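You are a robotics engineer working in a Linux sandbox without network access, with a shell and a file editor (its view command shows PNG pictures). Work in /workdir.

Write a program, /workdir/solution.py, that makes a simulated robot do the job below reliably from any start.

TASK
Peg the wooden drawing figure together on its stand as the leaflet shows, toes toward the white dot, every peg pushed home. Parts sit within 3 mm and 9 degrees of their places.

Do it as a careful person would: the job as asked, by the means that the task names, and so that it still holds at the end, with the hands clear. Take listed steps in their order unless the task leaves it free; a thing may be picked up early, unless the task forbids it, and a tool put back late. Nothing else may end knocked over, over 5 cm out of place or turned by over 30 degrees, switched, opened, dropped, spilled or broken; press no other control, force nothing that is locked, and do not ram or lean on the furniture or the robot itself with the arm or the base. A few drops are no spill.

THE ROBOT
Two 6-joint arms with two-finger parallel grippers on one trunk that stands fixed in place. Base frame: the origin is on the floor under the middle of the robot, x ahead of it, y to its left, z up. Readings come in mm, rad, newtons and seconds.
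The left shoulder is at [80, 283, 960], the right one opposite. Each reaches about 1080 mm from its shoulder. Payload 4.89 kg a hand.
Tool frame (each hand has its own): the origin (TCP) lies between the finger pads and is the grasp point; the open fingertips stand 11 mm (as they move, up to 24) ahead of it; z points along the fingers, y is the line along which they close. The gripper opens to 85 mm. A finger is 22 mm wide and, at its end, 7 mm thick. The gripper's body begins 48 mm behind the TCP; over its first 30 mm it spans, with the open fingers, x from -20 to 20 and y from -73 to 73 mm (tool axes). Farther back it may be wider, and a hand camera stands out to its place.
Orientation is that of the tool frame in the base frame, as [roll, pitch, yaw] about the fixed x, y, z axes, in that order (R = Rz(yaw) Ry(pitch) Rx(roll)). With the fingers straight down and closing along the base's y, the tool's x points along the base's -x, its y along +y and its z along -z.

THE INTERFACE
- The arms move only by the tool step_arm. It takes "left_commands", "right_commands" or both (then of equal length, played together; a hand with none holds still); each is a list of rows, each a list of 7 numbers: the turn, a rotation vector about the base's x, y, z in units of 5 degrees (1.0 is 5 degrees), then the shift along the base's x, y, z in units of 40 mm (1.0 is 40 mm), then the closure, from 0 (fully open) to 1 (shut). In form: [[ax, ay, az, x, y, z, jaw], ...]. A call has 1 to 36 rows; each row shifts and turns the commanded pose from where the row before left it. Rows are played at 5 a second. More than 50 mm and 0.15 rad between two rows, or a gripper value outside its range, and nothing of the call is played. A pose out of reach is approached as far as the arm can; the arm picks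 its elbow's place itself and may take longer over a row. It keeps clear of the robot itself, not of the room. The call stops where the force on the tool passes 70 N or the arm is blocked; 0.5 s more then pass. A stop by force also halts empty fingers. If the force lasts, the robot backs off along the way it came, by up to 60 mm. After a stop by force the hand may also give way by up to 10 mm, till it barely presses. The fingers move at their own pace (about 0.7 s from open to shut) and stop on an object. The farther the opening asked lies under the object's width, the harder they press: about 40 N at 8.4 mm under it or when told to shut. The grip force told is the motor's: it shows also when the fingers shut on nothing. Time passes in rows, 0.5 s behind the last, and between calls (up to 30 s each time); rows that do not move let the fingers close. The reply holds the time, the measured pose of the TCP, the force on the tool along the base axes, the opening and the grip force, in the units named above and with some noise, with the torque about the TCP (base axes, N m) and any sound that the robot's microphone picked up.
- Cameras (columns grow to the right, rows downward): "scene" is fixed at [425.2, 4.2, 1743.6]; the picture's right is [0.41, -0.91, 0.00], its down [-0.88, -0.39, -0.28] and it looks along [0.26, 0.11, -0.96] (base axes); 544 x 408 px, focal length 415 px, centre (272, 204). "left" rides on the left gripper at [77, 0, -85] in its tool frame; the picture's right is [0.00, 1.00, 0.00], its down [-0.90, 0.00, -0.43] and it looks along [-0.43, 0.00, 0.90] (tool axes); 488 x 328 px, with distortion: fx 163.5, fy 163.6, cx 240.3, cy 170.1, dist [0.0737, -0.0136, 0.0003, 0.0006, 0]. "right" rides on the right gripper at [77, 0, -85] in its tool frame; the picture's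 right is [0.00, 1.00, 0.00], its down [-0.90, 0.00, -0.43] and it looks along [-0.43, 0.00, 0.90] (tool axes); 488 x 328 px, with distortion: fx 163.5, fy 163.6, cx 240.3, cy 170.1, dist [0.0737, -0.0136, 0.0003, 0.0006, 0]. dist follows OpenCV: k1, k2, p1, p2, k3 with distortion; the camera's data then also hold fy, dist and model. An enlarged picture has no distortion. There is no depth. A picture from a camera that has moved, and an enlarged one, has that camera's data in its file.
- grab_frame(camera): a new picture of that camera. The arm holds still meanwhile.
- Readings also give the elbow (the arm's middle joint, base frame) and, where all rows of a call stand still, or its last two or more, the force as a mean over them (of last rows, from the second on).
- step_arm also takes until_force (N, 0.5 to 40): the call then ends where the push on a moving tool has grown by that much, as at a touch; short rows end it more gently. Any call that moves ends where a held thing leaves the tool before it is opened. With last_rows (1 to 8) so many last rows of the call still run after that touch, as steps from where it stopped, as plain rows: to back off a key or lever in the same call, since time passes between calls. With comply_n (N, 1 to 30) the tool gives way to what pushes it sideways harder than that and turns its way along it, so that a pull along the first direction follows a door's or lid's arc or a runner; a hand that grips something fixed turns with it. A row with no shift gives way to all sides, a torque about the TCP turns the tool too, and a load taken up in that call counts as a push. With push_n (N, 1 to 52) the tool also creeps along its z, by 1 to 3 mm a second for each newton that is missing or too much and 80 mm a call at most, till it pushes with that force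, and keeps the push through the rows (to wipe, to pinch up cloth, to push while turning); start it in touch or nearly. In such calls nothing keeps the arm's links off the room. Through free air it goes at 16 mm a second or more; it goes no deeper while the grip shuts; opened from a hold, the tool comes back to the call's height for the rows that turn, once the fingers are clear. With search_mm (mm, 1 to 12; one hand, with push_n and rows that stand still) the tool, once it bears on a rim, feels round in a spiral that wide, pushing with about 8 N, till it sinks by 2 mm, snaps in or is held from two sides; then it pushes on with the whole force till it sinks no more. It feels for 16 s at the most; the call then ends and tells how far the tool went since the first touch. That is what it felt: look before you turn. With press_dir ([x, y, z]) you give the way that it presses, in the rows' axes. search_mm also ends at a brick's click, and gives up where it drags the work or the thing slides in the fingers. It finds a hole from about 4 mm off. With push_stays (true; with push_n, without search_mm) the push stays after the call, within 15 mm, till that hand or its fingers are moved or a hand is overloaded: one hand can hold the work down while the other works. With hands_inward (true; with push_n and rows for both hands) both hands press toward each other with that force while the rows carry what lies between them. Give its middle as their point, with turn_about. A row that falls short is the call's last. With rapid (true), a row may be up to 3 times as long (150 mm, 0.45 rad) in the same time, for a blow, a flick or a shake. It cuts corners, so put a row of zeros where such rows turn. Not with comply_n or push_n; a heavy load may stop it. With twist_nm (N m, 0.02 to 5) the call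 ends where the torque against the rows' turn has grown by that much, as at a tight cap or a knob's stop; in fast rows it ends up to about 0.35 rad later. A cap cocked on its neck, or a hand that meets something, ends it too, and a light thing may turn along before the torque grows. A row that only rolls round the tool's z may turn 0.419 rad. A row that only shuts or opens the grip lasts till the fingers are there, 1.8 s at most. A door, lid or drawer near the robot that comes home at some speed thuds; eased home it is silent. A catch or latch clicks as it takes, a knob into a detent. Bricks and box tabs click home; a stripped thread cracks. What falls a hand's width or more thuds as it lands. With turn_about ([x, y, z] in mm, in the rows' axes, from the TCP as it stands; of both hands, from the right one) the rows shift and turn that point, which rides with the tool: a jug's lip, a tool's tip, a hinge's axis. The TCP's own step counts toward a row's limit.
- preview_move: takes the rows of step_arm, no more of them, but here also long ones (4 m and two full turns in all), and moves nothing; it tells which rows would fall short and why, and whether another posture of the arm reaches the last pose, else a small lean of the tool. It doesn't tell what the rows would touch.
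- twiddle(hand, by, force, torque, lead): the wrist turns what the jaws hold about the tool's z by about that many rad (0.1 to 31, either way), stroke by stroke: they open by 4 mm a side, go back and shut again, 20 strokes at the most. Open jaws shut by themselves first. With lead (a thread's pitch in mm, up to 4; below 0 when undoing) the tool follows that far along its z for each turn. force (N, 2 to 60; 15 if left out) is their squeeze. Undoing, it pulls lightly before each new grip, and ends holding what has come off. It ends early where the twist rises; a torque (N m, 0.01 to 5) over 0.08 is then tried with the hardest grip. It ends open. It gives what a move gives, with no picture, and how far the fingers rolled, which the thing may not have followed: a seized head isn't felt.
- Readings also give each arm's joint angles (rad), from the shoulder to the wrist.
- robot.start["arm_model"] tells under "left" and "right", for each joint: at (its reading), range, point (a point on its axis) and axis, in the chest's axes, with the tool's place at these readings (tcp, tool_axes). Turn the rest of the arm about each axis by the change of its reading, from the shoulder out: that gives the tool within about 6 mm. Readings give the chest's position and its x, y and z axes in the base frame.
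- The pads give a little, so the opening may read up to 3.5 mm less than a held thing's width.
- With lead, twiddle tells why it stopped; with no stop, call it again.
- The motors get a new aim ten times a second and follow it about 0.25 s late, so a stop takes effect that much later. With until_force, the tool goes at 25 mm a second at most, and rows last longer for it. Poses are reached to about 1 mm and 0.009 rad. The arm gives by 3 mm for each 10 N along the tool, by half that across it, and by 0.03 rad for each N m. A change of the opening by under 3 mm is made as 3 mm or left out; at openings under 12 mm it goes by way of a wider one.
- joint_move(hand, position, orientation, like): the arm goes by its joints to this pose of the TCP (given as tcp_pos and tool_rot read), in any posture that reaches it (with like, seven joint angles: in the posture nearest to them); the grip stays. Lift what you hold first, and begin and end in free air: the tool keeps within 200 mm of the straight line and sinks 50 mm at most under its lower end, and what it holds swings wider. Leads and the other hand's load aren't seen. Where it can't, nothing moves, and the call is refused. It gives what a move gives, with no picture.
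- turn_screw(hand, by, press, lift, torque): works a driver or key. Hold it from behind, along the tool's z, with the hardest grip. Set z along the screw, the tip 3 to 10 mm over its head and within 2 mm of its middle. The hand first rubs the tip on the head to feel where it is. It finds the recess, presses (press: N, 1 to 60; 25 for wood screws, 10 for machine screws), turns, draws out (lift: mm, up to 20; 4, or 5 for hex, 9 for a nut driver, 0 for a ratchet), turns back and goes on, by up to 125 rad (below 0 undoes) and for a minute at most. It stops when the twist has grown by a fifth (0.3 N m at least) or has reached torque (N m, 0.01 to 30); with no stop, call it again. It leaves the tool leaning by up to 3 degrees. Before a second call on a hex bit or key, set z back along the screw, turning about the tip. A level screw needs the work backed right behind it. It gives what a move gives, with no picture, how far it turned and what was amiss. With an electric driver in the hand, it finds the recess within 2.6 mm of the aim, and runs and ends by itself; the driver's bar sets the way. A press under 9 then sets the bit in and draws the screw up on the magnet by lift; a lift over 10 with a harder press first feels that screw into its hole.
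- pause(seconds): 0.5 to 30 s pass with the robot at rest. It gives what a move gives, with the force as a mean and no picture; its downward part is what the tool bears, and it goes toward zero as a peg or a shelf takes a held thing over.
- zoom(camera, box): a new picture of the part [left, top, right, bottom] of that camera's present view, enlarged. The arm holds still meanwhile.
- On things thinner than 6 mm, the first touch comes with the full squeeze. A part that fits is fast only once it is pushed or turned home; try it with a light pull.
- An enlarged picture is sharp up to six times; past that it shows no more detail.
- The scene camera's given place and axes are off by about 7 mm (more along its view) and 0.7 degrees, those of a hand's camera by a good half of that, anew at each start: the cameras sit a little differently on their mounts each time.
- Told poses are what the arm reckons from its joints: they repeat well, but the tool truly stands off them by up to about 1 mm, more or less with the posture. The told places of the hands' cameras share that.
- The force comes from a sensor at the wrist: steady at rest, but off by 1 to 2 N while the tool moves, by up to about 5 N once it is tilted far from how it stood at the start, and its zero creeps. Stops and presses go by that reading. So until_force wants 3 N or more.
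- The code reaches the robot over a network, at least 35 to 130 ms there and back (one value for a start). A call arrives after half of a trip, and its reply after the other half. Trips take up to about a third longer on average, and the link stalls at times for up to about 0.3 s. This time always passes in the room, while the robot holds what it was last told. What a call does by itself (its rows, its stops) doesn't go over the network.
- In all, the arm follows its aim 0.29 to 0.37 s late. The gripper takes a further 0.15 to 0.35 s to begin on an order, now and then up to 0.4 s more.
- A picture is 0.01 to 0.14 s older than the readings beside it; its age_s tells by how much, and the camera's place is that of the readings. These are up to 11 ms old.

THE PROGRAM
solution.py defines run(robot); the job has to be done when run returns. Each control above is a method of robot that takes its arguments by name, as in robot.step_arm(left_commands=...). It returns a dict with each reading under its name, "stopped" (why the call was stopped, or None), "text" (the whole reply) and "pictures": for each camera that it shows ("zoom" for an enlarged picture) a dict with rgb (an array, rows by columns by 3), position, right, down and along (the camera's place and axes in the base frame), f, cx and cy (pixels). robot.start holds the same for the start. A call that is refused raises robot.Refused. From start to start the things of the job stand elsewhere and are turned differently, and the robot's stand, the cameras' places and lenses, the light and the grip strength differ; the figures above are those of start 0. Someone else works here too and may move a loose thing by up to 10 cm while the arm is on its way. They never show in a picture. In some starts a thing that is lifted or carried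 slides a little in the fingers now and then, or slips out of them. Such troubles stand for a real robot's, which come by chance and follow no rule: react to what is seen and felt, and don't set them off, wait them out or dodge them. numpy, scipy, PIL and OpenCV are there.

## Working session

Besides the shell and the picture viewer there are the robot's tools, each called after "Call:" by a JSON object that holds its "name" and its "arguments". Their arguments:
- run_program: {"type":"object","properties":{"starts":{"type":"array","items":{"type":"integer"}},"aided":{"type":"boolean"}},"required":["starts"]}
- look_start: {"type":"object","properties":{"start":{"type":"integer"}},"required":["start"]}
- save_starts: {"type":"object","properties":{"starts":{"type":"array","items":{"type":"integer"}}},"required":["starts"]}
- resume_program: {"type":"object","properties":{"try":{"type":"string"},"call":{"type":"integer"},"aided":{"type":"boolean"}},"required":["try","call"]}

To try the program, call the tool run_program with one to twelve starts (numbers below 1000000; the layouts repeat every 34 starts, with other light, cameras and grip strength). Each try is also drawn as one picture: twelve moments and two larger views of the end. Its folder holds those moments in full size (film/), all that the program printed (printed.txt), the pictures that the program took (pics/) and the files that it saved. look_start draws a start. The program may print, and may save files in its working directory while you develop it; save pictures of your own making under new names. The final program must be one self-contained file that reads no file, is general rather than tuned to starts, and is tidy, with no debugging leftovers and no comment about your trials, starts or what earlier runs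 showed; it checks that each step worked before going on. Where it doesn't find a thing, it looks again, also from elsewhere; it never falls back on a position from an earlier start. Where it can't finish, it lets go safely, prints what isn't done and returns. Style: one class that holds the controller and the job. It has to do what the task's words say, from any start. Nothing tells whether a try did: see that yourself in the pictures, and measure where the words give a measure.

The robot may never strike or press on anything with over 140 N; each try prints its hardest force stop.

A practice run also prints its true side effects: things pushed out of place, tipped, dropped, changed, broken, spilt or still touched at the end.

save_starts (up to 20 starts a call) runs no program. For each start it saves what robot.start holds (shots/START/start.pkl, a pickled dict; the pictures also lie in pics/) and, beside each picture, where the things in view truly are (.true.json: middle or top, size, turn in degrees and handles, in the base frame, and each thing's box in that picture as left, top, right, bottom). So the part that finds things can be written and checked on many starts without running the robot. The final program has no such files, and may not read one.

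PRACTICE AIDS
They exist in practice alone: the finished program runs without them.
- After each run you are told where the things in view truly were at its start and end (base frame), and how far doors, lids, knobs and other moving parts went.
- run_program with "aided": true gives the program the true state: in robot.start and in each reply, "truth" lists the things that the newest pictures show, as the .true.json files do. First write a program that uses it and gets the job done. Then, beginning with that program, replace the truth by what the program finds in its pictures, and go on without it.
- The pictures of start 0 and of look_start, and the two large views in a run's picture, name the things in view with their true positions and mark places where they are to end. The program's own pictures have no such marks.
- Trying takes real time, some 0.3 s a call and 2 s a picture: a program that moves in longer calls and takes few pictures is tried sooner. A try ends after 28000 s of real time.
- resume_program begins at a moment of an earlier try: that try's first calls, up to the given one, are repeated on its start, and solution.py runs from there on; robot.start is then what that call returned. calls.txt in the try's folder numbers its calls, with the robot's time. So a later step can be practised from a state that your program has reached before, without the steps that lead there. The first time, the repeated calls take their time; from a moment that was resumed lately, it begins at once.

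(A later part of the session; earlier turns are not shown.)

View /workdir/pics/m1.png

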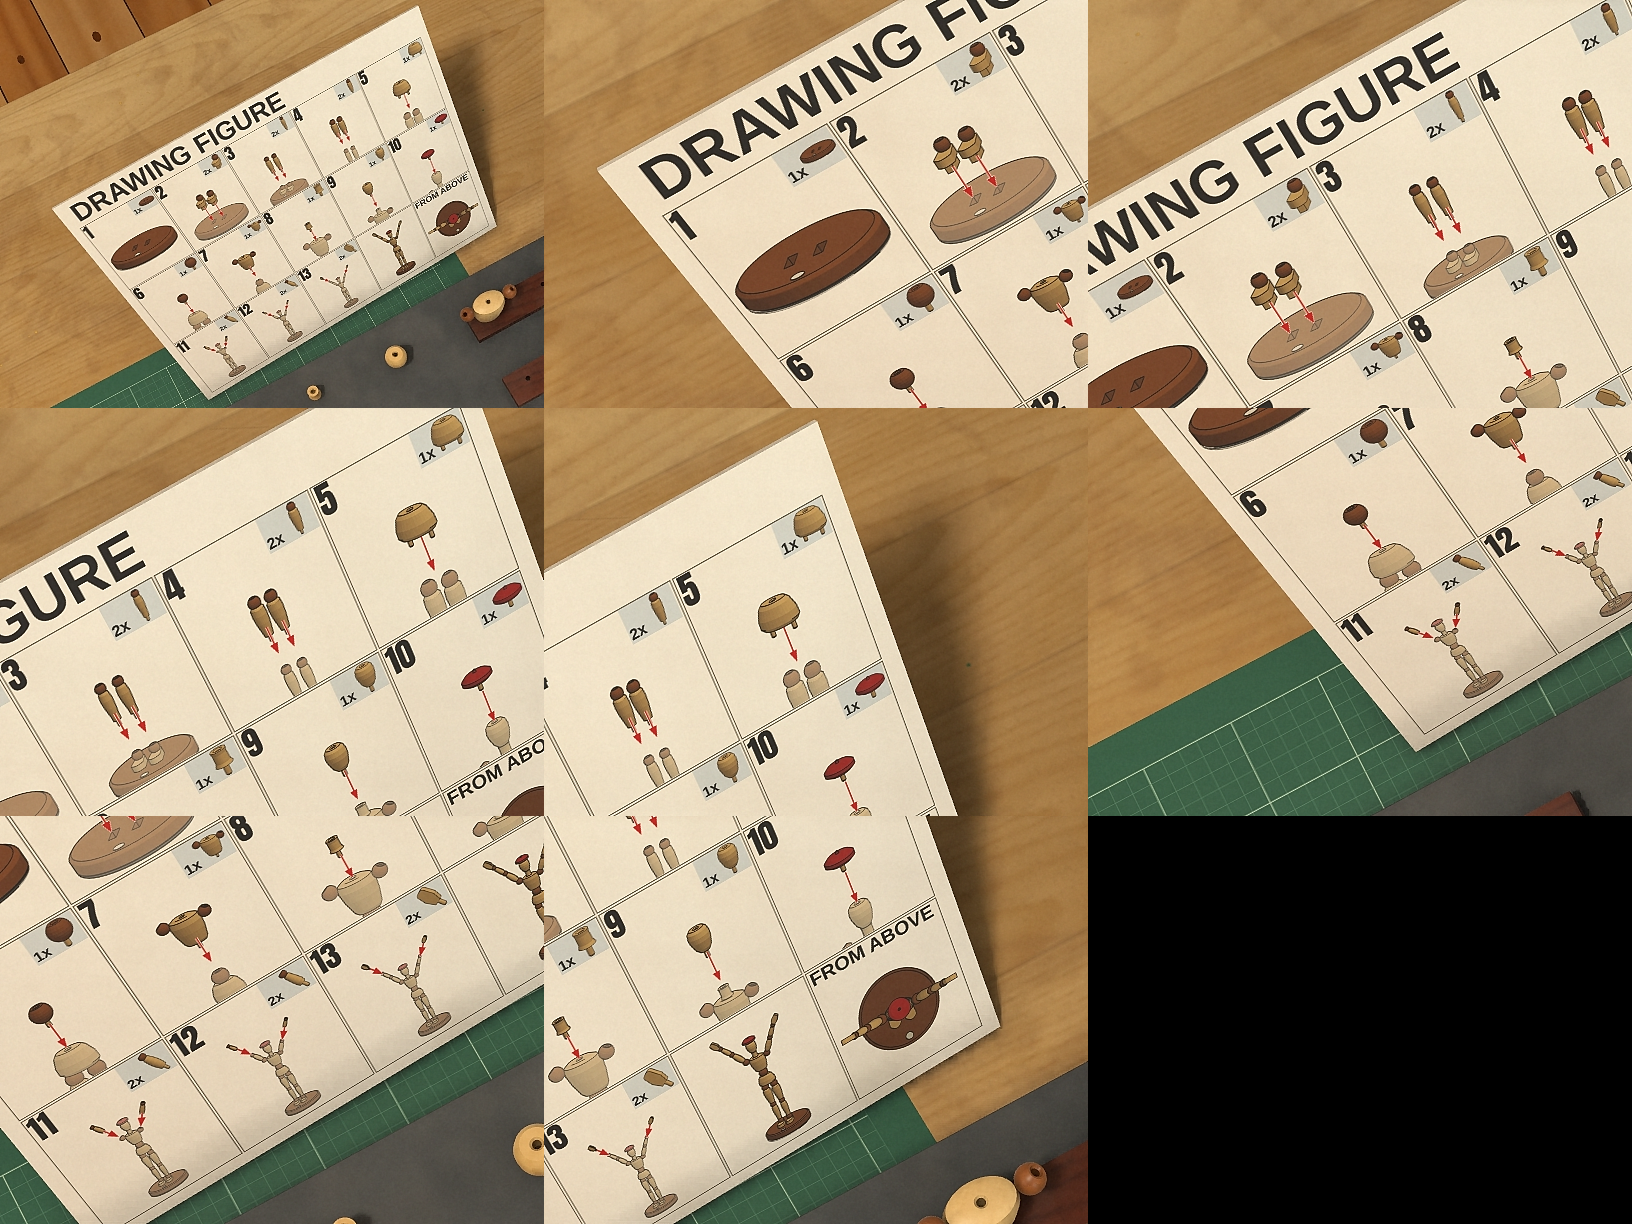

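View /workdir/pics/m2.png

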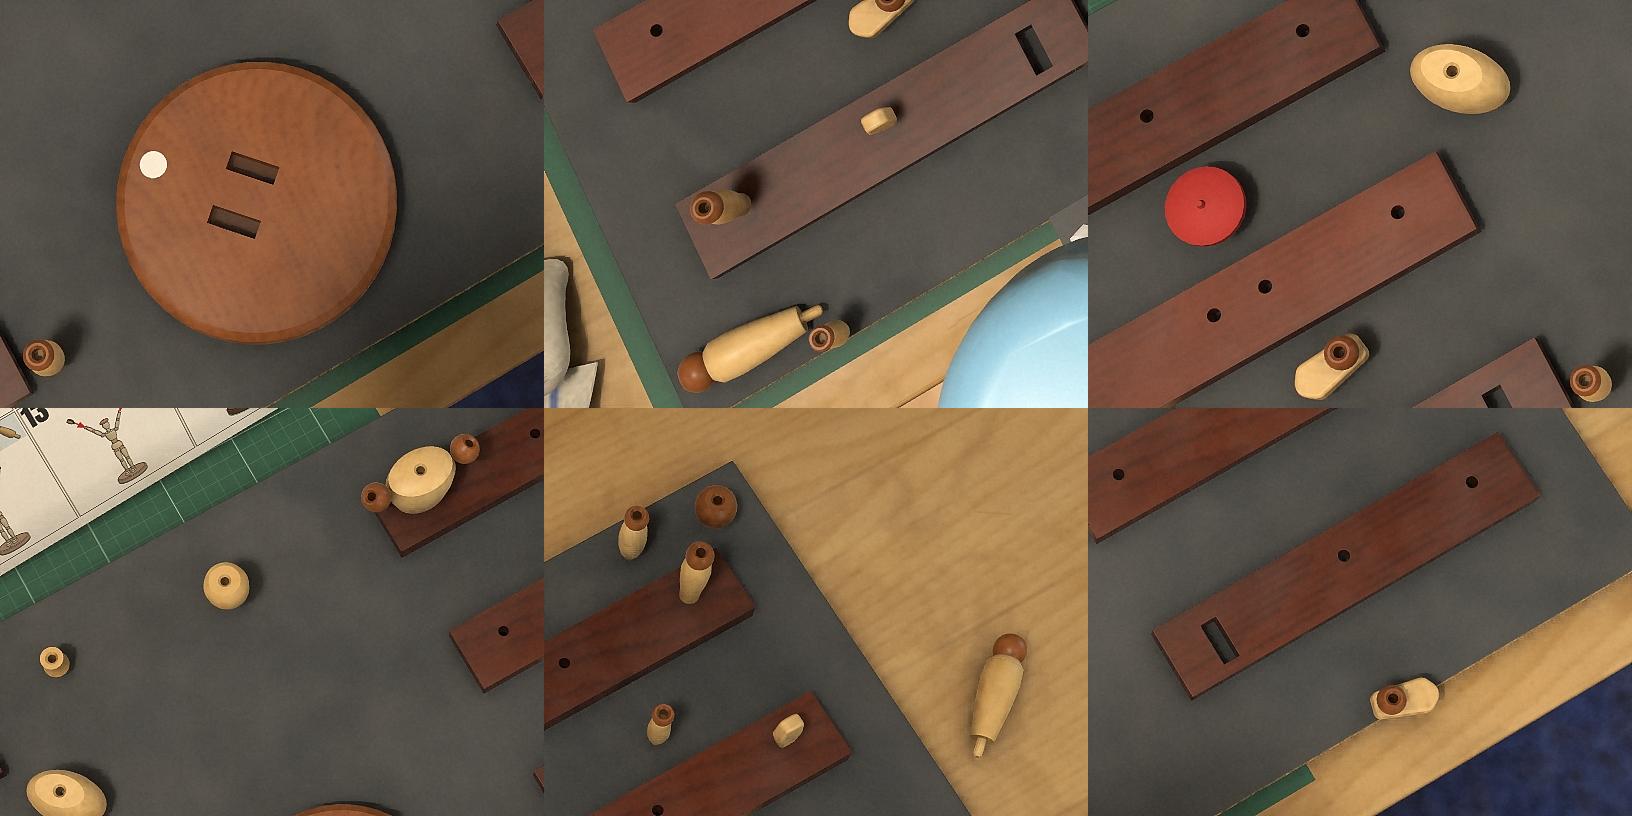

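```bash
cd /workdir; cat > tr.py <<'EOF'
import json,glob,collections
def truth(s):
    T=[]
    for c in ['scene','left','right']:
        for t in json.load(open(f'shots/{s}/pics/000_{c}.true.json'))['things']:
            if not any(t['name']==u['name'] and t['centre']==u['centre'] for u in T): T.append(t)
    return T
if __name__=='__main__':
    D=collections.defaultdict(list)
    for s in range(20):
        T=truth(s)
        print(s,len(T),[t['name'] for t in T if 'wooden' not in t['name']])
        for t in T: D[t['name']].append((s,t['centre'],t['yaw'],t['tilt'],t['foot_top_z'],t['size']))
    for k,v in D.items():
        print(k, v[0][-1])
        for x in v: print('   ',x[0],[int(a) for a in x[1]],int(x[2]),x[3],[int(a) for a in x[4]],end=';')
        print()
EOF
python3 tr.py
```

```text
0 16 ['figure stand', 'waist ball', 'red beret']
1 16 ['figure stand', 'waist ball', 'red beret']
2 16 ['figure stand', 'waist ball', 'red beret']
3 16 ['figure stand', 'waist ball', 'red beret']
4 16 ['figure stand', 'waist ball', 'red beret']
5 16 ['figure stand', 'waist ball', 'red beret']
6 16 ['figure stand', 'waist ball', 'red beret']
7 16 ['figure stand', 'waist ball', 'red beret']
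8 16 ['figure stand', 'waist ball', 'red beret']
9 16 ['figure stand', 'waist ball', 'red beret']
10 16 ['figure stand', 'waist ball', 'red beret']
11 16 ['figure stand', 'waist ball', 'red beret']
12 16 ['figure stand', 'waist ball', 'red beret']
13 16 ['figure stand', 'waist ball', 'red beret']
14 16 ['figure stand', 'waist ball', 'red beret']
15 16 ['figure stand', 'waist ball', 'red beret']
16 16 ['figure stand', 'waist ball', 'red beret']
17 16 ['figure stand', 'waist ball', 'red beret']
18 16 ['figure stand', 'waist ball', 'red beret']
19 16 ['figure stand', 'waist ball', 'red beret']
figure stand [124.0, 124.0, 20.0]
    0 [805, 150, 748] -90 0 [738, 758];    1 [689, 54, 748] 131 0 [738, 758];    2 [830, -9, 748] -177 0 [738, 758];    3 [883, 24, 748] 18 0 [738, 758];    4 [839, 117, 748] 73 0 [738, 758];    5 [825, 50, 748] -58 0 [738, 758];    6 [851, 99, 748] -90 0 [738, 758];    7 [838, 152, 748] 148 0 [738, 758];    8 [725, -2, 748] -111 0 [738, 758];    9 [805, 150, 748] -90 0 [738, 758];    10 [772, 79, 748] 180 0 [738, 758];    11 [775, 186, 748] -17 0 [738, 758];    12 [850, 89, 748] -8 0 [738, 758];    13 [901, -41, 748] 5 0 [738, 758];    14 [852, -30, 748] -18 0 [738, 758];    15 [713, 178, 748] 107 0 [738, 758];    16 [725, -6, 748] 10 0 [738, 758];    17 [882, 134, 748] -9 0 [738, 758];    18 [894, 18, 748] -91 0 [738, 758];    19 [786, 6, 748] 13 0 [738, 758];
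wooden foot [18.0, 34.0, 30.0]
    0 [724, 257, 753] 148 0 [738, 768];    0 [914, 27, 753] 2 0 [738, 768];    1 [738, 262, 753] -171 0 [738, 768];    1 [611, -172, 753] -17 0 [738, 768];    2 [665, -15, 753] -60 0 [738, 768];    2 [619, -42, 753] 8 0 [738, 768];    3 [738, 31, 753] 160 0 [738, 768];    3 [660, 135, 753] -100 0 [738, 768];    4 [883, 256, 753] 132 0 [738, 768];    4 [660, 105, 753] -118 0 [738, 768];    5 [828, 178, 746] 83 90 [736, 756];    5 [904, -81, 753] -27 0 [738, 768];    6 [883, 276, 753] 125 0 [738, 768];    6 [694, 98, 753] 93 0 [738, 768];    7 [729, 324, 753] -159 0 [738, 768];    7 [589, 110, 738] 90 90 [728, 748];    8 [914, 200, 753] 24 0 [738, 768];    8 [921, -42, 753] 149 0 [738, 768];    9 [667, 170, 753] 43 0 [738, 768];    9 [627, 259, 753] 59 0 [738, 768];    10 [743, 224, 753] 51 0 [738, 768];    10 [901, -1, 753] 30 0 [738, 768];    11 [958, 172, 753] -158 0 [738, 768];    11 [766, 31, 753] 15 0 [738, 768];    12 [728, 307, 753] -125 0 [738, 768];    12 [684, 59, 753] -20 0 [738, 768];    13 [879, 136, 753] 28 0 [738, 768];    13 [662, -97, 753] -17 0 [738, 768];    14 [974, 98, 753] -166 0 [738, 768];    14 [671, -109, 753] -81 0 [738, 768];    15 [955, 223, 753] 70 0 [738, 768];    15 [843, 56, 753] 141 0 [738, 768];    16 [912, 158, 753] 1 0 [738, 768];    16 [833, -92, 753] -94 0 [738, 768];    17 [765, 133, 753] -179 0 [738, 768];    17 [969, 16, 753] -114 0 [738, 768];    18 [917, 113, 753] 91 0 [738, 768];    18 [703, -88, 753] -32 0 [738, 768];    19 [663, 83, 753] -74 0 [738, 768];    19 [847, -126, 753] -64 0 [738, 768];
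wooden shin [16.0, 15.0, 65.0]
    0 [690, 463, 772] -90 0 [740, 805];    0 [880, -163, 772] -90 0 [740, 805];    1 [690, 363, 772] -90 0 [740, 805];    1 [879, -263, 772] -90 0 [740, 805];    2 [690, 313, 772] -90 0 [740, 805];    2 [880, -313, 772] -90 0 [740, 805];    3 [740, 313, 772] -90 0 [740, 805];    3 [930, -313, 772] -90 0 [740, 805];    4 [740, 413, 772] -90 0 [740, 805];    4 [930, -213, 772] -90 0 [740, 805];    5 [690, 313, 772] -90 0 [740, 805];    5 [880, -313, 772] -90 0 [740, 805];    6 [735, 412, 772] -90 0 [740, 805];    6 [927, -214, 772] -90 0 [740, 805];    7 [690, 413, 772] -90 0 [740, 805];    7 [880, -213, 772] -90 0 [740, 805];    8 [690, 313, 772] -90 0 [740, 805];    8 [880, -313, 772] -90 0 [740, 805];    9 [690, 463, 772] -90 0 [740, 805];    9 [880, -163, 772] -90 0 [740, 805];    10 [690, 363, 772] -90 0 [740, 805];    10 [880, -263, 772] -90 0 [740, 805];    11 [740, 463, 772] -90 0 [740, 805];    11 [930, -163, 772] -90 0 [740, 805];    12 [690, 413, 772] -90 0 [740, 805];    12 [880, -213, 772] -90 0 [740, 805];    13 [740, 263, 772] -90 0 [740, 805];    13 [930, -363, 772] -90 0 [740, 805];    14 [740, 263, 772] -90 0 [740, 805];    14 [930, -363, 772] -90 0 [740, 805];    15 [740, 463, 772] -90 0 [740, 805];    15 [930, -163, 772] -90 0 [740, 805];    16 [690, 313, 772] -90 0 [740, 805];    16 [880, -313, 772] -90 0 [740, 805];    17 [740, 413, 772] -90 0 [740, 805];    17 [930, -213, 772] -90 0 [740, 805];    18 [740, 313, 772] -90 0 [740, 805];    18 [930, -313, 772] -90 0 [740, 805];    19 [690, 313, 772] -90 0 [740, 805];    19 [880, -313, 772] -90 0 [740, 805];
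wooden thigh [21.0, 20.0, 70.0]
    0 [649, 498, 747] 127 86 [735, 760];    0 [938, -137, 747] 171 86 [735, 760];    1 [630, 386, 747] 177 86 [735, 760];    1 [750, -377, 739] 44 86 [722, 756];    2 [812, 322, 747] 170 86 [735, 760];    2 [652, -218, 747] 179 86 [735, 760];    3 [679, 293, 747] -65 86 [732, 763];    3 [692, -253, 747] -21 86 [735, 760];    4 [884, 421, 747] 39 86 [730, 764];    4 [918, -250, 748] -85 86 [734, 761];    5 [661, 354, 747] -74 86 [730, 764];    5 [667, -367, 747] -59 86 [735, 760];    6 [890, 405, 747] 177 86 [735, 760];    6 [696, -197, 747] 6 86 [735, 760];    7 [946, 374, 765] 57 0 [730, 800];    7 [737, -258, 747] 155 86 [735, 760];    8 [943, 265, 765] 176 0 [730, 800];    8 [624, -256, 747] -123 86 [735, 760];    9 [918, 514, 747] -13 86 [735, 760];    9 [628, -158, 747] -125 86 [732, 763];    10 [820, 356, 747] 25 86 [735, 760];    10 [835, -258, 747] 14 86 [735, 760];    11 [944, 507, 747] -101 86 [735, 760];    11 [972, -107, 749] 81 97 [735, 764];    12 [627, 416, 747] 71 86 [735, 760];    12 [826, -143, 747] -157 86 [735, 760];    13 [863, 305, 747] -107 86 [730, 764];    13 [685, -284, 747] 43 86 [735, 760];    14 [799, 272, 747] -13 86 [735, 760];    14 [778, -286, 747] 176 86 [735, 760];    15 [967, 418, 747] 28 86 [735, 760];    15 [790, -99, 752] 91 72 [730, 773];    16 [851, 349, 747] 143 86 [735, 760];    16 [589, -395, 739] -154 86 [722, 756];    17 [698, 407, 747] -25 86 [735, 760];    17 [933, -275, 747] 32 86 [735, 760];    18 [996, 330, 765] 93 0 [730, 800];    18 [797, -322, 747] -3 86 [735, 760];    19 [814, 354, 747] 65 86 [735, 760];    19 [640, -219, 747] 154 86 [735, 760];
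wooden pelvis [45.0, 29.0, 38.0]
    0 [827, 325, 757] 108 0 [738, 776];    1 [823, 155, 757] -136 0 [738, 776];    2 [679, 32, 757] 12 0 [738, 776];    3 [755, 114, 757] -4 0 [738, 776];    4 [890, 309, 758] -21 8 [736, 780];    5 [702, 157, 759] -4 0 [740, 778];    6 [736, 213, 757] 166 0 [738, 776];    7 [716, 218, 757] 92 0 [738, 776];    8 [817, 252, 757] -95 0 [738, 776];    9 [727, 397, 752] 93 101 [731, 773];    10 [732, 284, 757] -60 0 [738, 776];    11 [787, 306, 757] -167 0 [738, 776];    12 [826, 329, 757] -27 0 [738, 776];    13 [889, 85, 758] -177 4 [737, 778];    14 [710, -42, 757] 15 0 [738, 776];    15 [881, 350, 757] 121 0 [738, 776];    16 [835, 221, 752] 91 101 [731, 773];    17 [743, 76, 757] 61 0 [738, 776];    18 [766, -18, 757] 163 0 [738, 776];    19 [728, 208, 752] -68 93 [733, 771];
waist ball [22.0, 21.0, 28.0]
    0 [642, -81, 752] 54 0 [738, 766];    1 [913, -300, 752] -115 0 [738, 766];    2 [654, -325, 752] -32 0 [738, 766];    3 [705, -426, 744] -69 180 [730, 758];    4 [720, -251, 752] -19 0 [738, 766];    5 [734, -323, 752] -75 0 [738, 766];    6 [882, -135, 752] -44 0 [738, 766];    7 [900, -270, 752] 147 0 [738, 766];    8 [714, -379, 752] -82 0 [738, 766];    9 [643, -218, 752] 30 0 [738, 766];    10 [948, -212, 744] -179 0 [730, 758];    11 [841, -208, 752] -122 0 [738, 766];    12 [624, -271, 752] 0 0 [738, 766];    13 [907, -450, 738] 156 63 [718, 758];    14 [895, -274, 752] 18 0 [738, 766];    15 [678, -175, 752] -62 0 [738, 766];    16 [944, -373, 744] -146 0 [730, 758];    17 [779, -178, 752] 32 0 [738, 766];    18 [788, -267, 752] 127 0 [738, 766];    19 [648, -338, 752] -46 0 [738, 766];
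wooden chest [79.0, 29.0, 58.0]
    0 [656, 188, 767] -69 0 [738, 796];    1 [879, -107, 769] -90 0 [740, 798];    2 [829, -157, 751] 83 76 [724, 779];    3 [741, -94, 767] 99 0 [738, 796];    4 [883, -21, 767] 171 0 [738, 796];    5 [591, -336, 743] -180 86 [720, 767];    6 [965, -30, 767] 85 0 [738, 796];    7 [694, 34, 767] 156 0 [738, 796];    8 [834, -143, 767] -83 0 [738, 796];    9 [880, 32, 767] 150 0 [738, 796];    10 [741, -45, 751] 147 82 [726, 776];    11 [657, -52, 759] 130 0 [730, 788];    12 [686, -12, 767] 172 0 [738, 796];    13 [776, -88, 767] 60 0 [738, 796];    14 [930, -207, 769] -90 0 [740, 798];    15 [730, 58, 767] 20 0 [738, 796];    16 [880, -157, 769] -90 0 [740, 798];    17 [746, 5, 767] -8 0 [738, 796];    18 [781, -122, 751] 81 82 [726, 776];    19 [646, -89, 767] 60 0 [738, 796];
wooden neck [15.0, 15.0, 24.0]
    0 [752, 387, 750] 74 0 [738, 762];    1 [897, 125, 750] -40 0 [738, 762];    2 [739, 113, 750] 128 0 [738, 762];    3 [954, 210, 750] -167 0 [738, 762];    4 [736, 179, 750] 91 0 [738, 762];    5 [705, -10, 750] -79 0 [738, 762];    6 [967, 87, 750] -12 0 [738, 762];    7 [671, 157, 750] -132 0 [738, 762];    8 [825, 206, 750] -101 0 [738, 762];    9 [709, 271, 750] -142 0 [738, 762];    10 [724, 166, 750] 64 0 [738, 762];    11 [880, 165, 750] 146 0 [738, 762];    12 [805, 185, 750] 78 0 [738, 762];    13 [979, 163, 750] -34 0 [738, 762];    14 [890, 82, 750] 3 0 [738, 762];    15 [791, 324, 745] -78 94 [735, 755];    16 [917, 1, 750] -42 0 [738, 762];    17 [791, 230, 750] 117 0 [738, 762];    18 [865, 168, 750] 106 0 [738, 762];    19 [891, -5, 750] 58 0 [738, 762];
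wooden head [26.0, 26.0, 40.0]
    0 [699, 79, 758] -80 0 [738, 778];    1 [883, 19, 758] 3 0 [738, 778];    2 [926, -62, 758] 78 0 [738, 778];    3 [686, -65, 758] -23 0 [738, 778];    4 [709, 4, 758] 55 0 [738, 778];    5 [616, -14, 758] 33 0 [738, 778];    6 [664, 165, 758] -109 0 [738, 778];    7 [822, -2, 758] 174 0 [738, 778];    8 [606, 77, 750] 45 0 [730, 770];    9 [640, 46, 758] 135 0 [738, 778];    10 [653, -19, 758] 140 0 [738, 778];    11 [656, -197, 750] 56 0 [730, 770];    12 [629, 65, 758] -15 0 [738, 778];    13 [663, -337, 758] -104 0 [738, 778];    14 [818, -141, 758] 130 0 [738, 778];    15 [663, -62, 758] 127 0 [738, 778];    16 [604, 2, 750] -73 0 [730, 770];    17 [908, 19, 758] -25 0 [738, 778];    18 [681, -18, 758] -170 0 [738, 778];    19 [915, -64, 758] -18 0 [738, 778];
red beret [35.0, 34.0, 22.0]
    0 [915, 164, 749] -22 0 [738, 760];    1 [829, 279, 749] -165 0 [738, 760];    2 [685, 102, 749] -112 0 [738, 760];    3 [889, 226, 748] -62 40 [724, 771];    4 [961, 355, 748] 95 40 [724, 771];    5 [682, 94, 749] 43 0 [738, 760];    6 [897, 209, 749] -46 0 [738, 760];    7 [921, 285, 748] -72 40 [724, 771];    8 [913, 80, 749] 147 0 [738, 760];    9 [830, 256, 749] 71 0 [738, 760];    10 [914, 255, 749] -16 0 [738, 760];    11 [969, 361, 748] -152 40 [723, 772];    12 [909, 299, 748] -153 40 [724, 771];    13 [753, 33, 749] 117 0 [738, 760];    14 [972, 178, 749] 2 0 [738, 760];    15 [842, 256, 749] -20 0 [738, 760];    16 [882, 100, 749] 42 0 [738, 760];    17 [872, 338, 749] 7 0 [738, 760];    18 [780, 227, 749] -97 0 [738, 760];    19 [734, 122, 748] 152 40 [723, 772];
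wooden upper arm [15.0, 14.0, 53.0]
    0 [845, 396, 764] 169 0 [738, 791];    1 [674, 166, 764] 134 0 [738, 791];    2 [737, 164, 764] 126 0 [738, 791];    3 [974, 158, 745] -89 94 [733, 757];    4 [785, 250, 764] -81 0 [738, 791];    5 [808, 212, 764] 17 0 [738, 791];    6 [753, 139, 764] 145 0 [738, 791];    7 [663, 204, 764] -86 0 [738, 791];    8 [782, 118, 764] -55 0 [738, 791];    9 [875, 244, 764] 119 0 [738, 791];    10 [826, 188, 764] 27 0 [738, 791];    11 [889, 380, 764] -39 0 [738, 791];    12 [847, 226, 764] 98 0 [738, 791];    13 [814, 58, 764] 103 0 [738, 791];    14 [716, 35, 764] -145 0 [738, 791];    15 [854, 212, 764] -6 0 [738, 791];    16 [833, 165, 764] -14 0 [738, 791];    17 [763, 252, 764] 129 0 [738, 791];    18 [757, 76, 764] 60 0 [738, 791];    19 [665, 20, 764] -173 0 [738, 791];
wooden forearm [12.0, 12.0, 44.0]
    0 [644, 362, 760] -178 0 [738, 782];    1 [614, 348, 760] -71 0 [738, 782];    2 [777, 361, 760] 38 0 [738, 782];    3 [814, 350, 760] -52 0 [738, 782];    4 [676, 255, 760] -177 0 [738, 782];    5 [845, 306, 760] 75 0 [738, 782];    6 [894, 459, 760] 169 0 [738, 782];    7 [633, 224, 760] -97 0 [738, 782];    8 [643, 274, 760] -13 0 [738, 782];    9 [949, 447, 752] 35 0 [730, 774];    10 [644, 358, 760] -26 0 [738, 782];    11 [675, 177, 760] 60 0 [738, 782];    12 [633, 176, 760] -13 0 [738, 782];    13 [697, 140, 760] 86 0 [738, 782];    14 [961, 266, 760] 20 0 [738, 782];    15 [665, 381, 760] -64 0 [738, 782];    16 [621, 263, 760] -148 0 [738, 782];    17 [676, 314, 760] 3 0 [738, 782];    18 [678, 227, 760] -56 0 [738, 782];    19 [659, 208, 760] -169 0 [738, 782];
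wooden hand [15.0, 8.0, 36.0]
    0 [690, 385, 758] -90 0 [740, 776];    1 [690, 285, 758] -90 0 [740, 776];    2 [690, 235, 758] -90 0 [740, 776];    3 [740, 235, 758] -90 0 [740, 776];    4 [740, 335, 758] -90 0 [740, 776];    5 [690, 235, 758] -90 0 [740, 776];    6 [735, 334, 758] -90 0 [740, 776];    7 [690, 335, 758] -90 0 [740, 776];    8 [690, 235, 758] -90 0 [740, 776];    9 [690, 385, 758] -90 0 [740, 776];    10 [690, 285, 758] -90 0 [740, 776];    11 [740, 385, 758] -90 0 [740, 776];    12 [690, 335, 758] -90 0 [740, 776];    13 [740, 185, 758] -90 0 [740, 776];    14 [740, 185, 758] -90 0 [740, 776];    15 [740, 385, 758] -90 0 [740, 776];    16 [690, 235, 758] -90 0 [740, 776];    17 [740, 335, 758] -90 0 [740, 776];    18 [740, 235, 758] -90 0 [740, 776];    19 [690, 235, 758] -90 0 [740, 776];
```

```bash
cd /workdir; cat > mont.py <<'EOF'
from PIL import Image
import sys
def mont(fs,out,cols=3,scale=1):
    ims=[(Image.open(f) if isinstance(f,str) else (f if isinstance(f,Image.Image) else Image.fromarray(f))).convert('RGB') for f in fs]
    if scale!=1: ims=[i.resize((int(i.width*scale),int(i.height*scale)),Image.LANCZOS) for i in ims]
    w=max(i.width for i in ims);h=max(i.height for i in ims)
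    rows=(len(ims)+cols-1)//cols
    M=Image.new('RGB',(w*cols,h*rows))
    for i,im in enumerate(ims): M.paste(im,((i%cols)*w,(i//cols)*h))
    M.save(out)
if __name__=='__main__':
    mont(sys.argv[3:],sys.argv[1],int(sys.argv[2]))
EOF
python3 -c "
import pickle
from mont import mont
ims=[pickle.load(open(f'shots/{s}/start.pkl','rb'))['pictures']['scene']['rgb'] for s in range(20)]
mont(ims[:12],'pics/m1.png',3); mont(ims[12:],'pics/m2.png',3)
"
```

```text
(no output)
```

View /workdir/pics/m1.png

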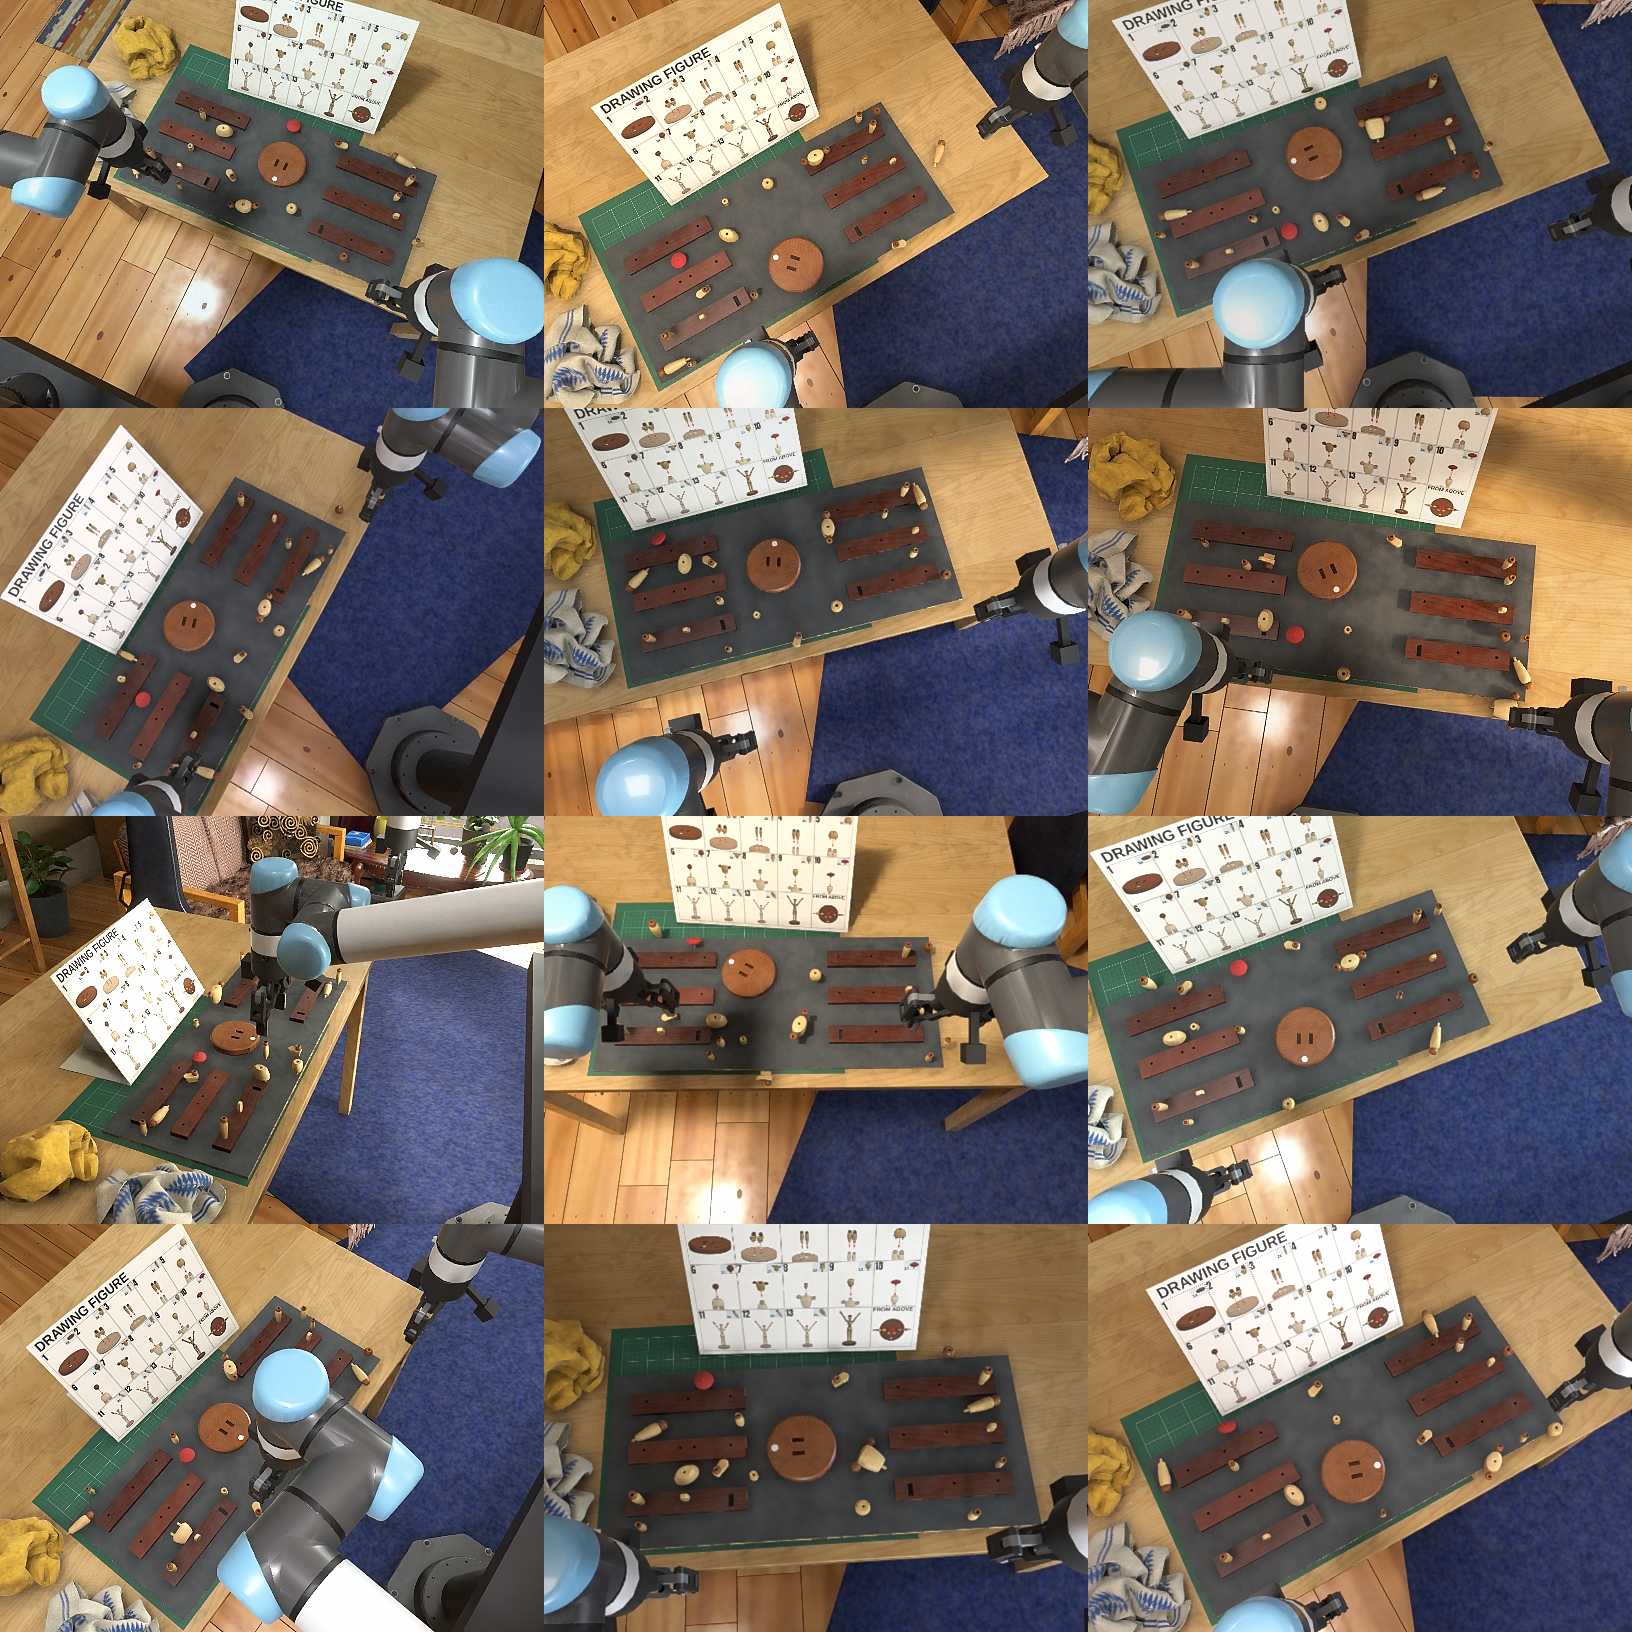

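View /workdir/pics/m2.png

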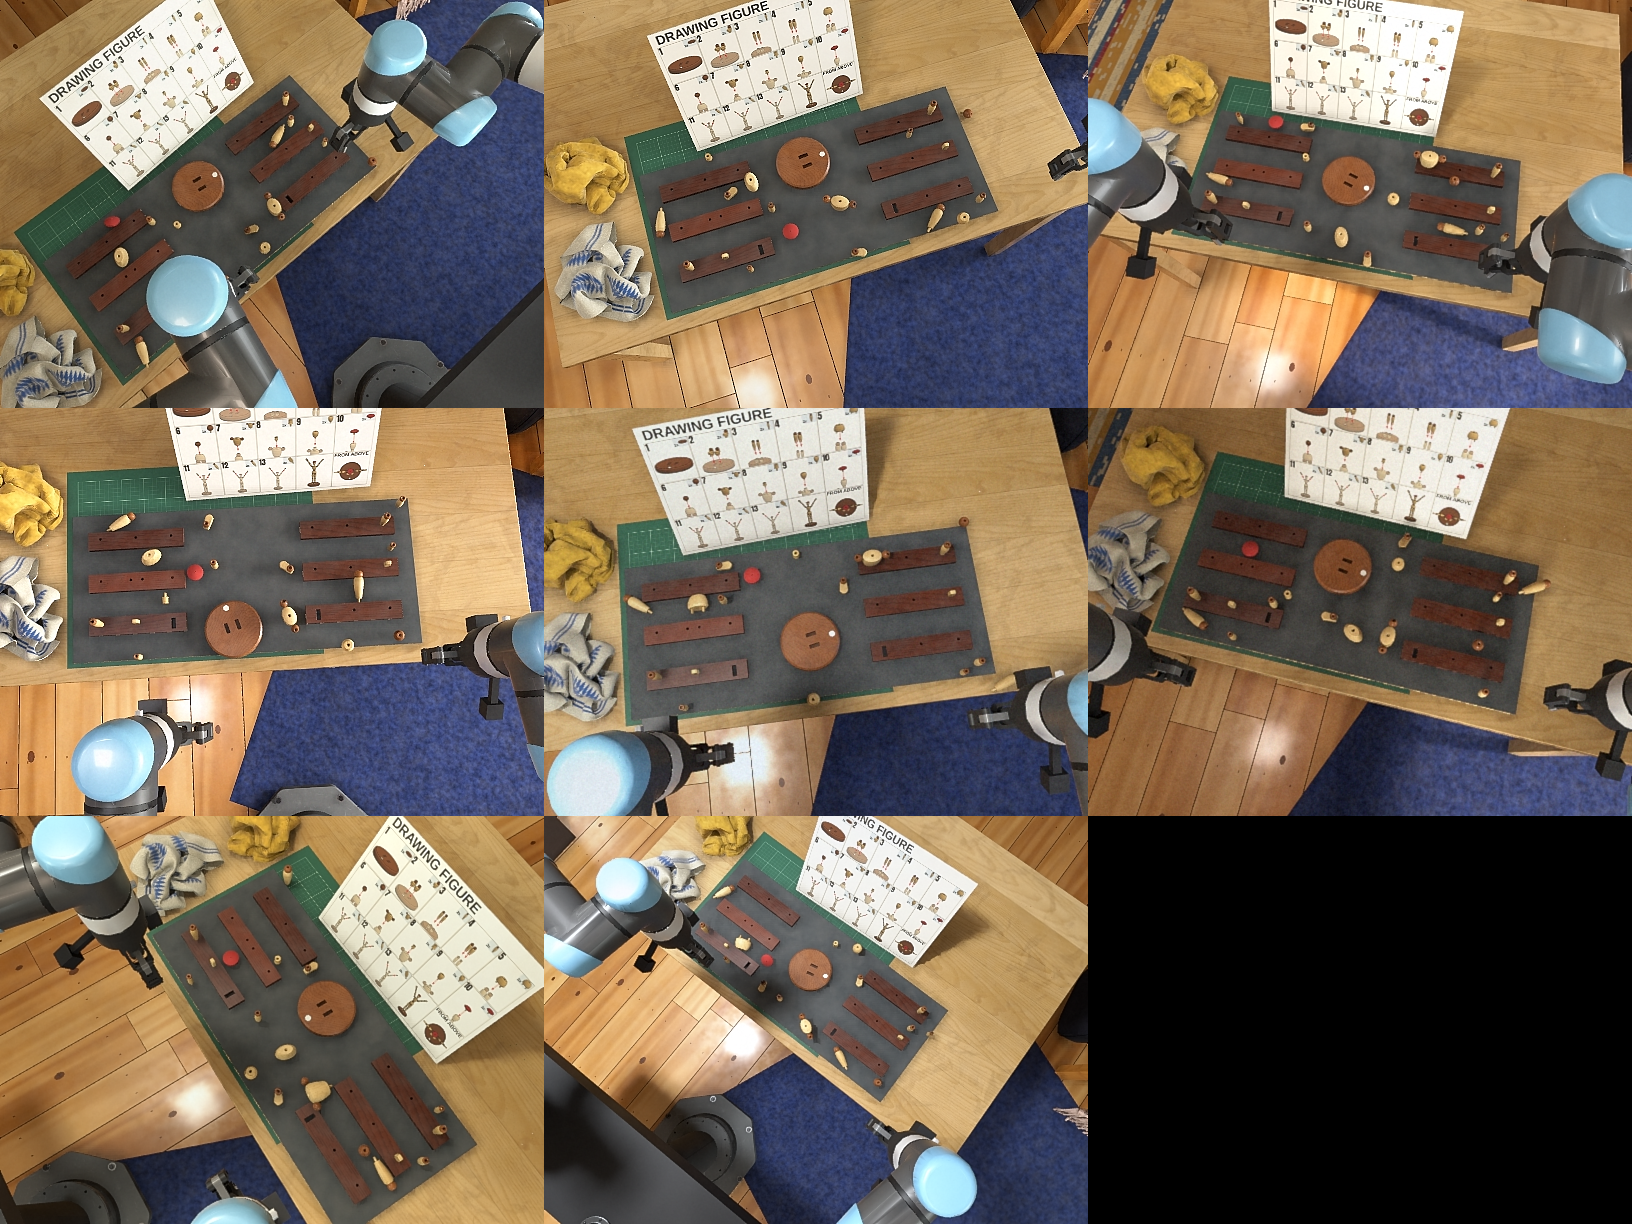

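```bash
mkdir -p /workdir/dev; cd /workdir
cat > dev/kin.py <<'EOF'
import numpy as np
from scipy.spatial.transform import Rotation as Rot
SIDE={'left':1.0,'right':-1.0}
def unit(v):
    v=np.asarray(v,float); return v/np.linalg.norm(v,axis=-1,keepdims=True)
def fk_model(m,q):
    R=np.eye(3);t=np.zeros(3)
    for i in range(7):
        ax=np.array(m['axis'][i])
        if not ax.any(): continue
        Ri=Rot.from_rotvec(unit(ax)*(q[i]-m['at'][i])).as_matrix(); p=np.array(m['point'][i])
        t=t+R@(p-Ri@p); R=R@Ri
    return R@np.array(m['tool_axes']).T, R@np.array(m['tcp'])+t+[0,0,960]
def ik(hand,R,p,flip=1):
    s=SIDE[hand]
    z=R[...,:,2];x=R[...,:,0]
    W=p-242*z-np.array([60,420*s,960.])
    r2=W[...,0]**2+W[...,1]**2
    rad=np.sqrt(np.maximum(r2-134**2,1))
    a=np.arctan2(W[...,1],W[...,0])+s*np.arctan2(134,rad)
    u=np.stack([np.cos(a),np.sin(a),0*a],-1); n=np.stack([-np.sin(a),np.cos(a),0*a],-1)
    zn=(z*n).sum(-1)
    w=flip*unit(np.cross(z,n))
    phi=np.arctan2(-w[...,2],(w*u).sum(-1))
    q6=flip*np.arccos(np.clip(-s*zn,-1,1))
    h=rad-100*np.cos(phi); v=W[...,2]+100*np.sin(phi)
    c=(h*h+v*v-425**2-392**2)/(2*425*392)
    q4=np.arccos(np.clip(c,-1,1))
    q2=np.arctan2(h,v)-np.arctan2(392*np.sin(q4),425+392*np.cos(q4))
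    q5=(q2+q4-phi+1.335)%(2*np.pi)-1.335
    q7=s*np.arctan2((np.cross(-w,x)*-z).sum(-1),(-w*x).sum(-1))
    return np.stack([-s*a,q2,0*a,q4,q5,q6,q7],-1),c
if __name__=='__main__':
    import pickle
    for st in [0,1,5]:
      d=pickle.load(open(f'/workdir/shots/{st}/start.pkl','rb'))
      for h in SIDE:
        m=d['arm_model'][h]
        for k in range(3):
            q=np.array(m['at'])+np.random.randn(7)*.5; q[2]=0
            if k==2:q[5]*=-1
            R,p=fk_model(m,q)
            print(h,np.round(ik(h,R,p,np.sign(q[5]))[0]-q,3))
    for s in range(20):
        d=pickle.load(open(f'/workdir/shots/{s}/start.pkl','rb'))
        P=d['pictures']
        print(s,d['chest position'],P['scene']['position'],P['scene']['f'],P['scene']['rgb'].shape,P['left']['f'],P['left']['cx'],P['left']['dist'][:2],P['right']['f'],P['left']['rgb'].shape,d['left_tcp_pos'],d['right_tcp_pos'],d['left_tool_rot'])
EOF
python3 dev/kin.py
```

```text
left [-0. -0.  0.  0.  0.  0. -0.]
left [-0.  0. -0. -0.  0.  0. -0.]
left [ 0.  0. -0. -0. -0.  0. -0.]
right [ 0. -0.  0. -0.  0. -0.  0.]
right [ 0. -0. -0. -0. -0. -0.  0.]
right [-0. -0. -0. -0. -0.  0.  0.]
left [-0.  0. -0.  0.  0.  0.  0.]
left [-0. -0. -0.  0.  0.  0.  0.]
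left [-0. -0. -0. -0. -0.  0.  0.]
right [ 0. -0. -0.  0.  0. -0.  0.]
right [ 0.  0. -0.  0.  0. -0.  0.]
right [ 0. -0. -0. -0. -0. -0. -0.]
left [ 0.  0. -0.  0.  0. -0.  0.]
left [ 0.  0. -0.  0.  0. -0.  0.]
left [ 0. -0. -0.  0. -0.  0. -0.]
right [ 0. -0.  0.  0.  0. -0.  0.]
right [ 0. -0. -0.  0.  0. -0.  0.]
right [ 0. -0. -0.  0. -0. -0.  0.]
0 [-0.0, 0.1, 960.0] [ 425.2    4.2 1743.6] 414.8 (408, 544, 3) 163.5 240.3 [ 0.0737 -0.0136] 163.5 (328, 488, 3) [591.6, 362.6, 991.7] [533.0, -173.5, 1084.0] [-3.142, 0.0, -3.142]
1 [0.2, 0.1, 959.9] [ 549.4   77.  1801.8] 460.1 (408, 544, 3) 163.5 240.3 [ 0.0737 -0.0136] 163.5 (328, 488, 3) [536.7, 162.0, 1009.8] [686.2, -389.1, 1035.6] [-3.142, 0.0, -3.141]
2 [-0.1, -0.0, 959.8] [ 545.9   -5.4 1785.7] 476.3 (408, 544, 3) 163.5 240.3 [ 0.0737 -0.0136] 163.5 (328, 488, 3) [553.5, 88.6, 1078.8] [495.6, -356.6, 1057.9] [-3.141, 0.0, 3.141]
3 [0.0, 0.0, 960.1] [ 591.3  120.2 1778.7] 443.2 (408, 544, 3) 163.5 240.3 [ 0.0737 -0.0136] 163.5 (328, 488, 3) [680.4, 295.3, 1021.3] [622.5, -332.3, 1031.5] [3.142, 0.0, 3.14]
4 [-0.2, -0.1, 960.0] [ 535.9   91.4 1793.6] 482.9 (408, 544, 3) 163.5 240.3 [ 0.0737 -0.0136] 163.5 (328, 488, 3) [495.2, 262.6, 1078.7] [587.2, -229.7, 1087.8] [-3.14, 0.0, 3.14]
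5 [0.1, 0.2, 960.0] [ 559.1  -50.4 1774. ] 510.6 (408, 544, 3) 163.5 240.3 [ 0.0737 -0.0136] 163.5 (328, 488, 3) [583.6, 148.9, 1012.3] [568.9, -315.2, 1070.8] [-3.141, 0.0, 3.141]
6 [0.3, -0.0, 959.9] [ 384.4 1095.8 1600.4] 560.5 (408, 544, 3) 163.5 240.3 [ 0.0737 -0.0136] 163.5 (328, 488, 3) [676.9, 305.2, 995.1] [556.2, -215.4, 1072.4] [3.14, 0.0, 3.134]
7 [0.0, 0.2, 959.9] [ 314.9   17.8 1737.8] 480.3 (408, 544, 3) 163.5 240.3 [ 0.0737 -0.0136] 163.5 (328, 488, 3) [646.2, 299.1, 982.7] [578.2, -189.4, 1082.8] [3.142, -0.002, 3.14]
8 [-0.1, -0.0, 960.0] [ 553.7  -47.1 1774.7] 494.8 (408, 544, 3) 163.5 240.3 [ 0.0737 -0.0136] 163.5 (328, 488, 3) [525.7, 192.6, 1018.6] [678.8, -417.1, 1022.8] [-3.141, 0.0, 3.14]
9 [0.2, -0.0, 960.1] [ 451.5  420.6 1796.6] 483.9 (408, 544, 3) 163.5 240.3 [ 0.0737 -0.0136] 163.5 (328, 488, 3) [577.0, 233.5, 1083.1] [541.4, -147.0, 1058.7] [3.142, 0.0, 3.14]
10 [-0.1, -0.1, 960.0] [ 462.1   69.8 1705.4] 560.5 (408, 544, 3) 163.5 240.3 [ 0.0737 -0.0136] 163.5 (328, 488, 3) [523.3, 280.4, 987.5] [529.2, -185.6, 1083.2] [3.141, 0.0, 3.142]
11 [-0.1, -0.1, 960.0] [ 556.6  283.3 1794.8] 559.5 (408, 544, 3) 163.5 240.3 [ 0.0737 -0.0136] 163.5 (328, 488, 3) [570.5, 377.3, 1035.9] [663.3, -159.5, 995.6] [-3.141, 0.0, 3.14]
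12 [0.1, -0.0, 960.0] [ 471.7  160.4 1814.4] 462.2 (408, 544, 3) 163.5 240.3 [ 0.0737 -0.0136] 163.5 (328, 488, 3) [559.2, 207.8, 1081.7] [653.2, -198.5, 983.0] [-3.14, 0.0, 3.14]
13 [-0.1, -0.0, 960.0] [ 457.8   59.5 1939. ] 555.7 (408, 544, 3) 163.5 240.3 [ 0.0737 -0.0136] 163.5 (328, 488, 3) [424.5, 545.2, 1089.1] [638.1, -468.2, 1053.4] [3.141, 0.0, -3.142]
14 [-0.1, 0.1, 960.0] [ 407.1 -138.5 1735.2] 455.6 (408, 544, 3) 163.5 240.3 [ 0.0737 -0.0136] 163.5 (328, 488, 3) [576.6, 151.6, 1072.5] [615.7, -353.9, 1030.9] [-3.141, 0.0, -3.141]
15 [-0.1, 0.1, 959.8] [ 595.5  102.7 1808.1] 486.0 (408, 544, 3) 163.5 240.3 [ 0.0737 -0.0136] 163.5 (328, 488, 3) [530.2, 269.1, 1007.9] [621.3, -208.9, 986.0] [-3.141, 0.0, 3.142]
16 [0.2, -0.0, 960.0] [ 546.2  -17.7 1813. ] 515.1 (408, 544, 3) 163.5 240.3 [ 0.0737 -0.0136] 163.5 (328, 488, 3) [530.9, 180.0, 1083.8] [532.6, -282.5, 1058.4] [3.142, 0.0, 3.141]
17 [0.2, 0.0, 960.0] [ 512.4    2.4 1755.7] 502.9 (408, 544, 3) 163.5 240.3 [ 0.0737 -0.0136] 163.5 (328, 488, 3) [552.7, 309.8, 1073.1] [653.5, -307.3, 999.1] [3.142, 0.0, 3.141]
18 [0.1, -0.0, 960.0] [ 600.5 -222.1 1788.9] 508.6 (408, 544, 3) 163.5 240.3 [ 0.0737 -0.0136] 163.5 (328, 488, 3) [607.6, 174.4, 1052.1] [548.0, -247.2, 1063.1] [-3.142, 0.0, -3.141]
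19 [0.2, 0.1, 959.9] [ 551.2 -185.9 1790. ] 374.4 (408, 544, 3) 163.5 240.3 [ 0.0737 -0.0136] 163.5 (328, 488, 3) [603.1, 195.6, 1009.8] [551.7, -392.8, 1029.9] [-3.142, 0.002, -3.141]
```

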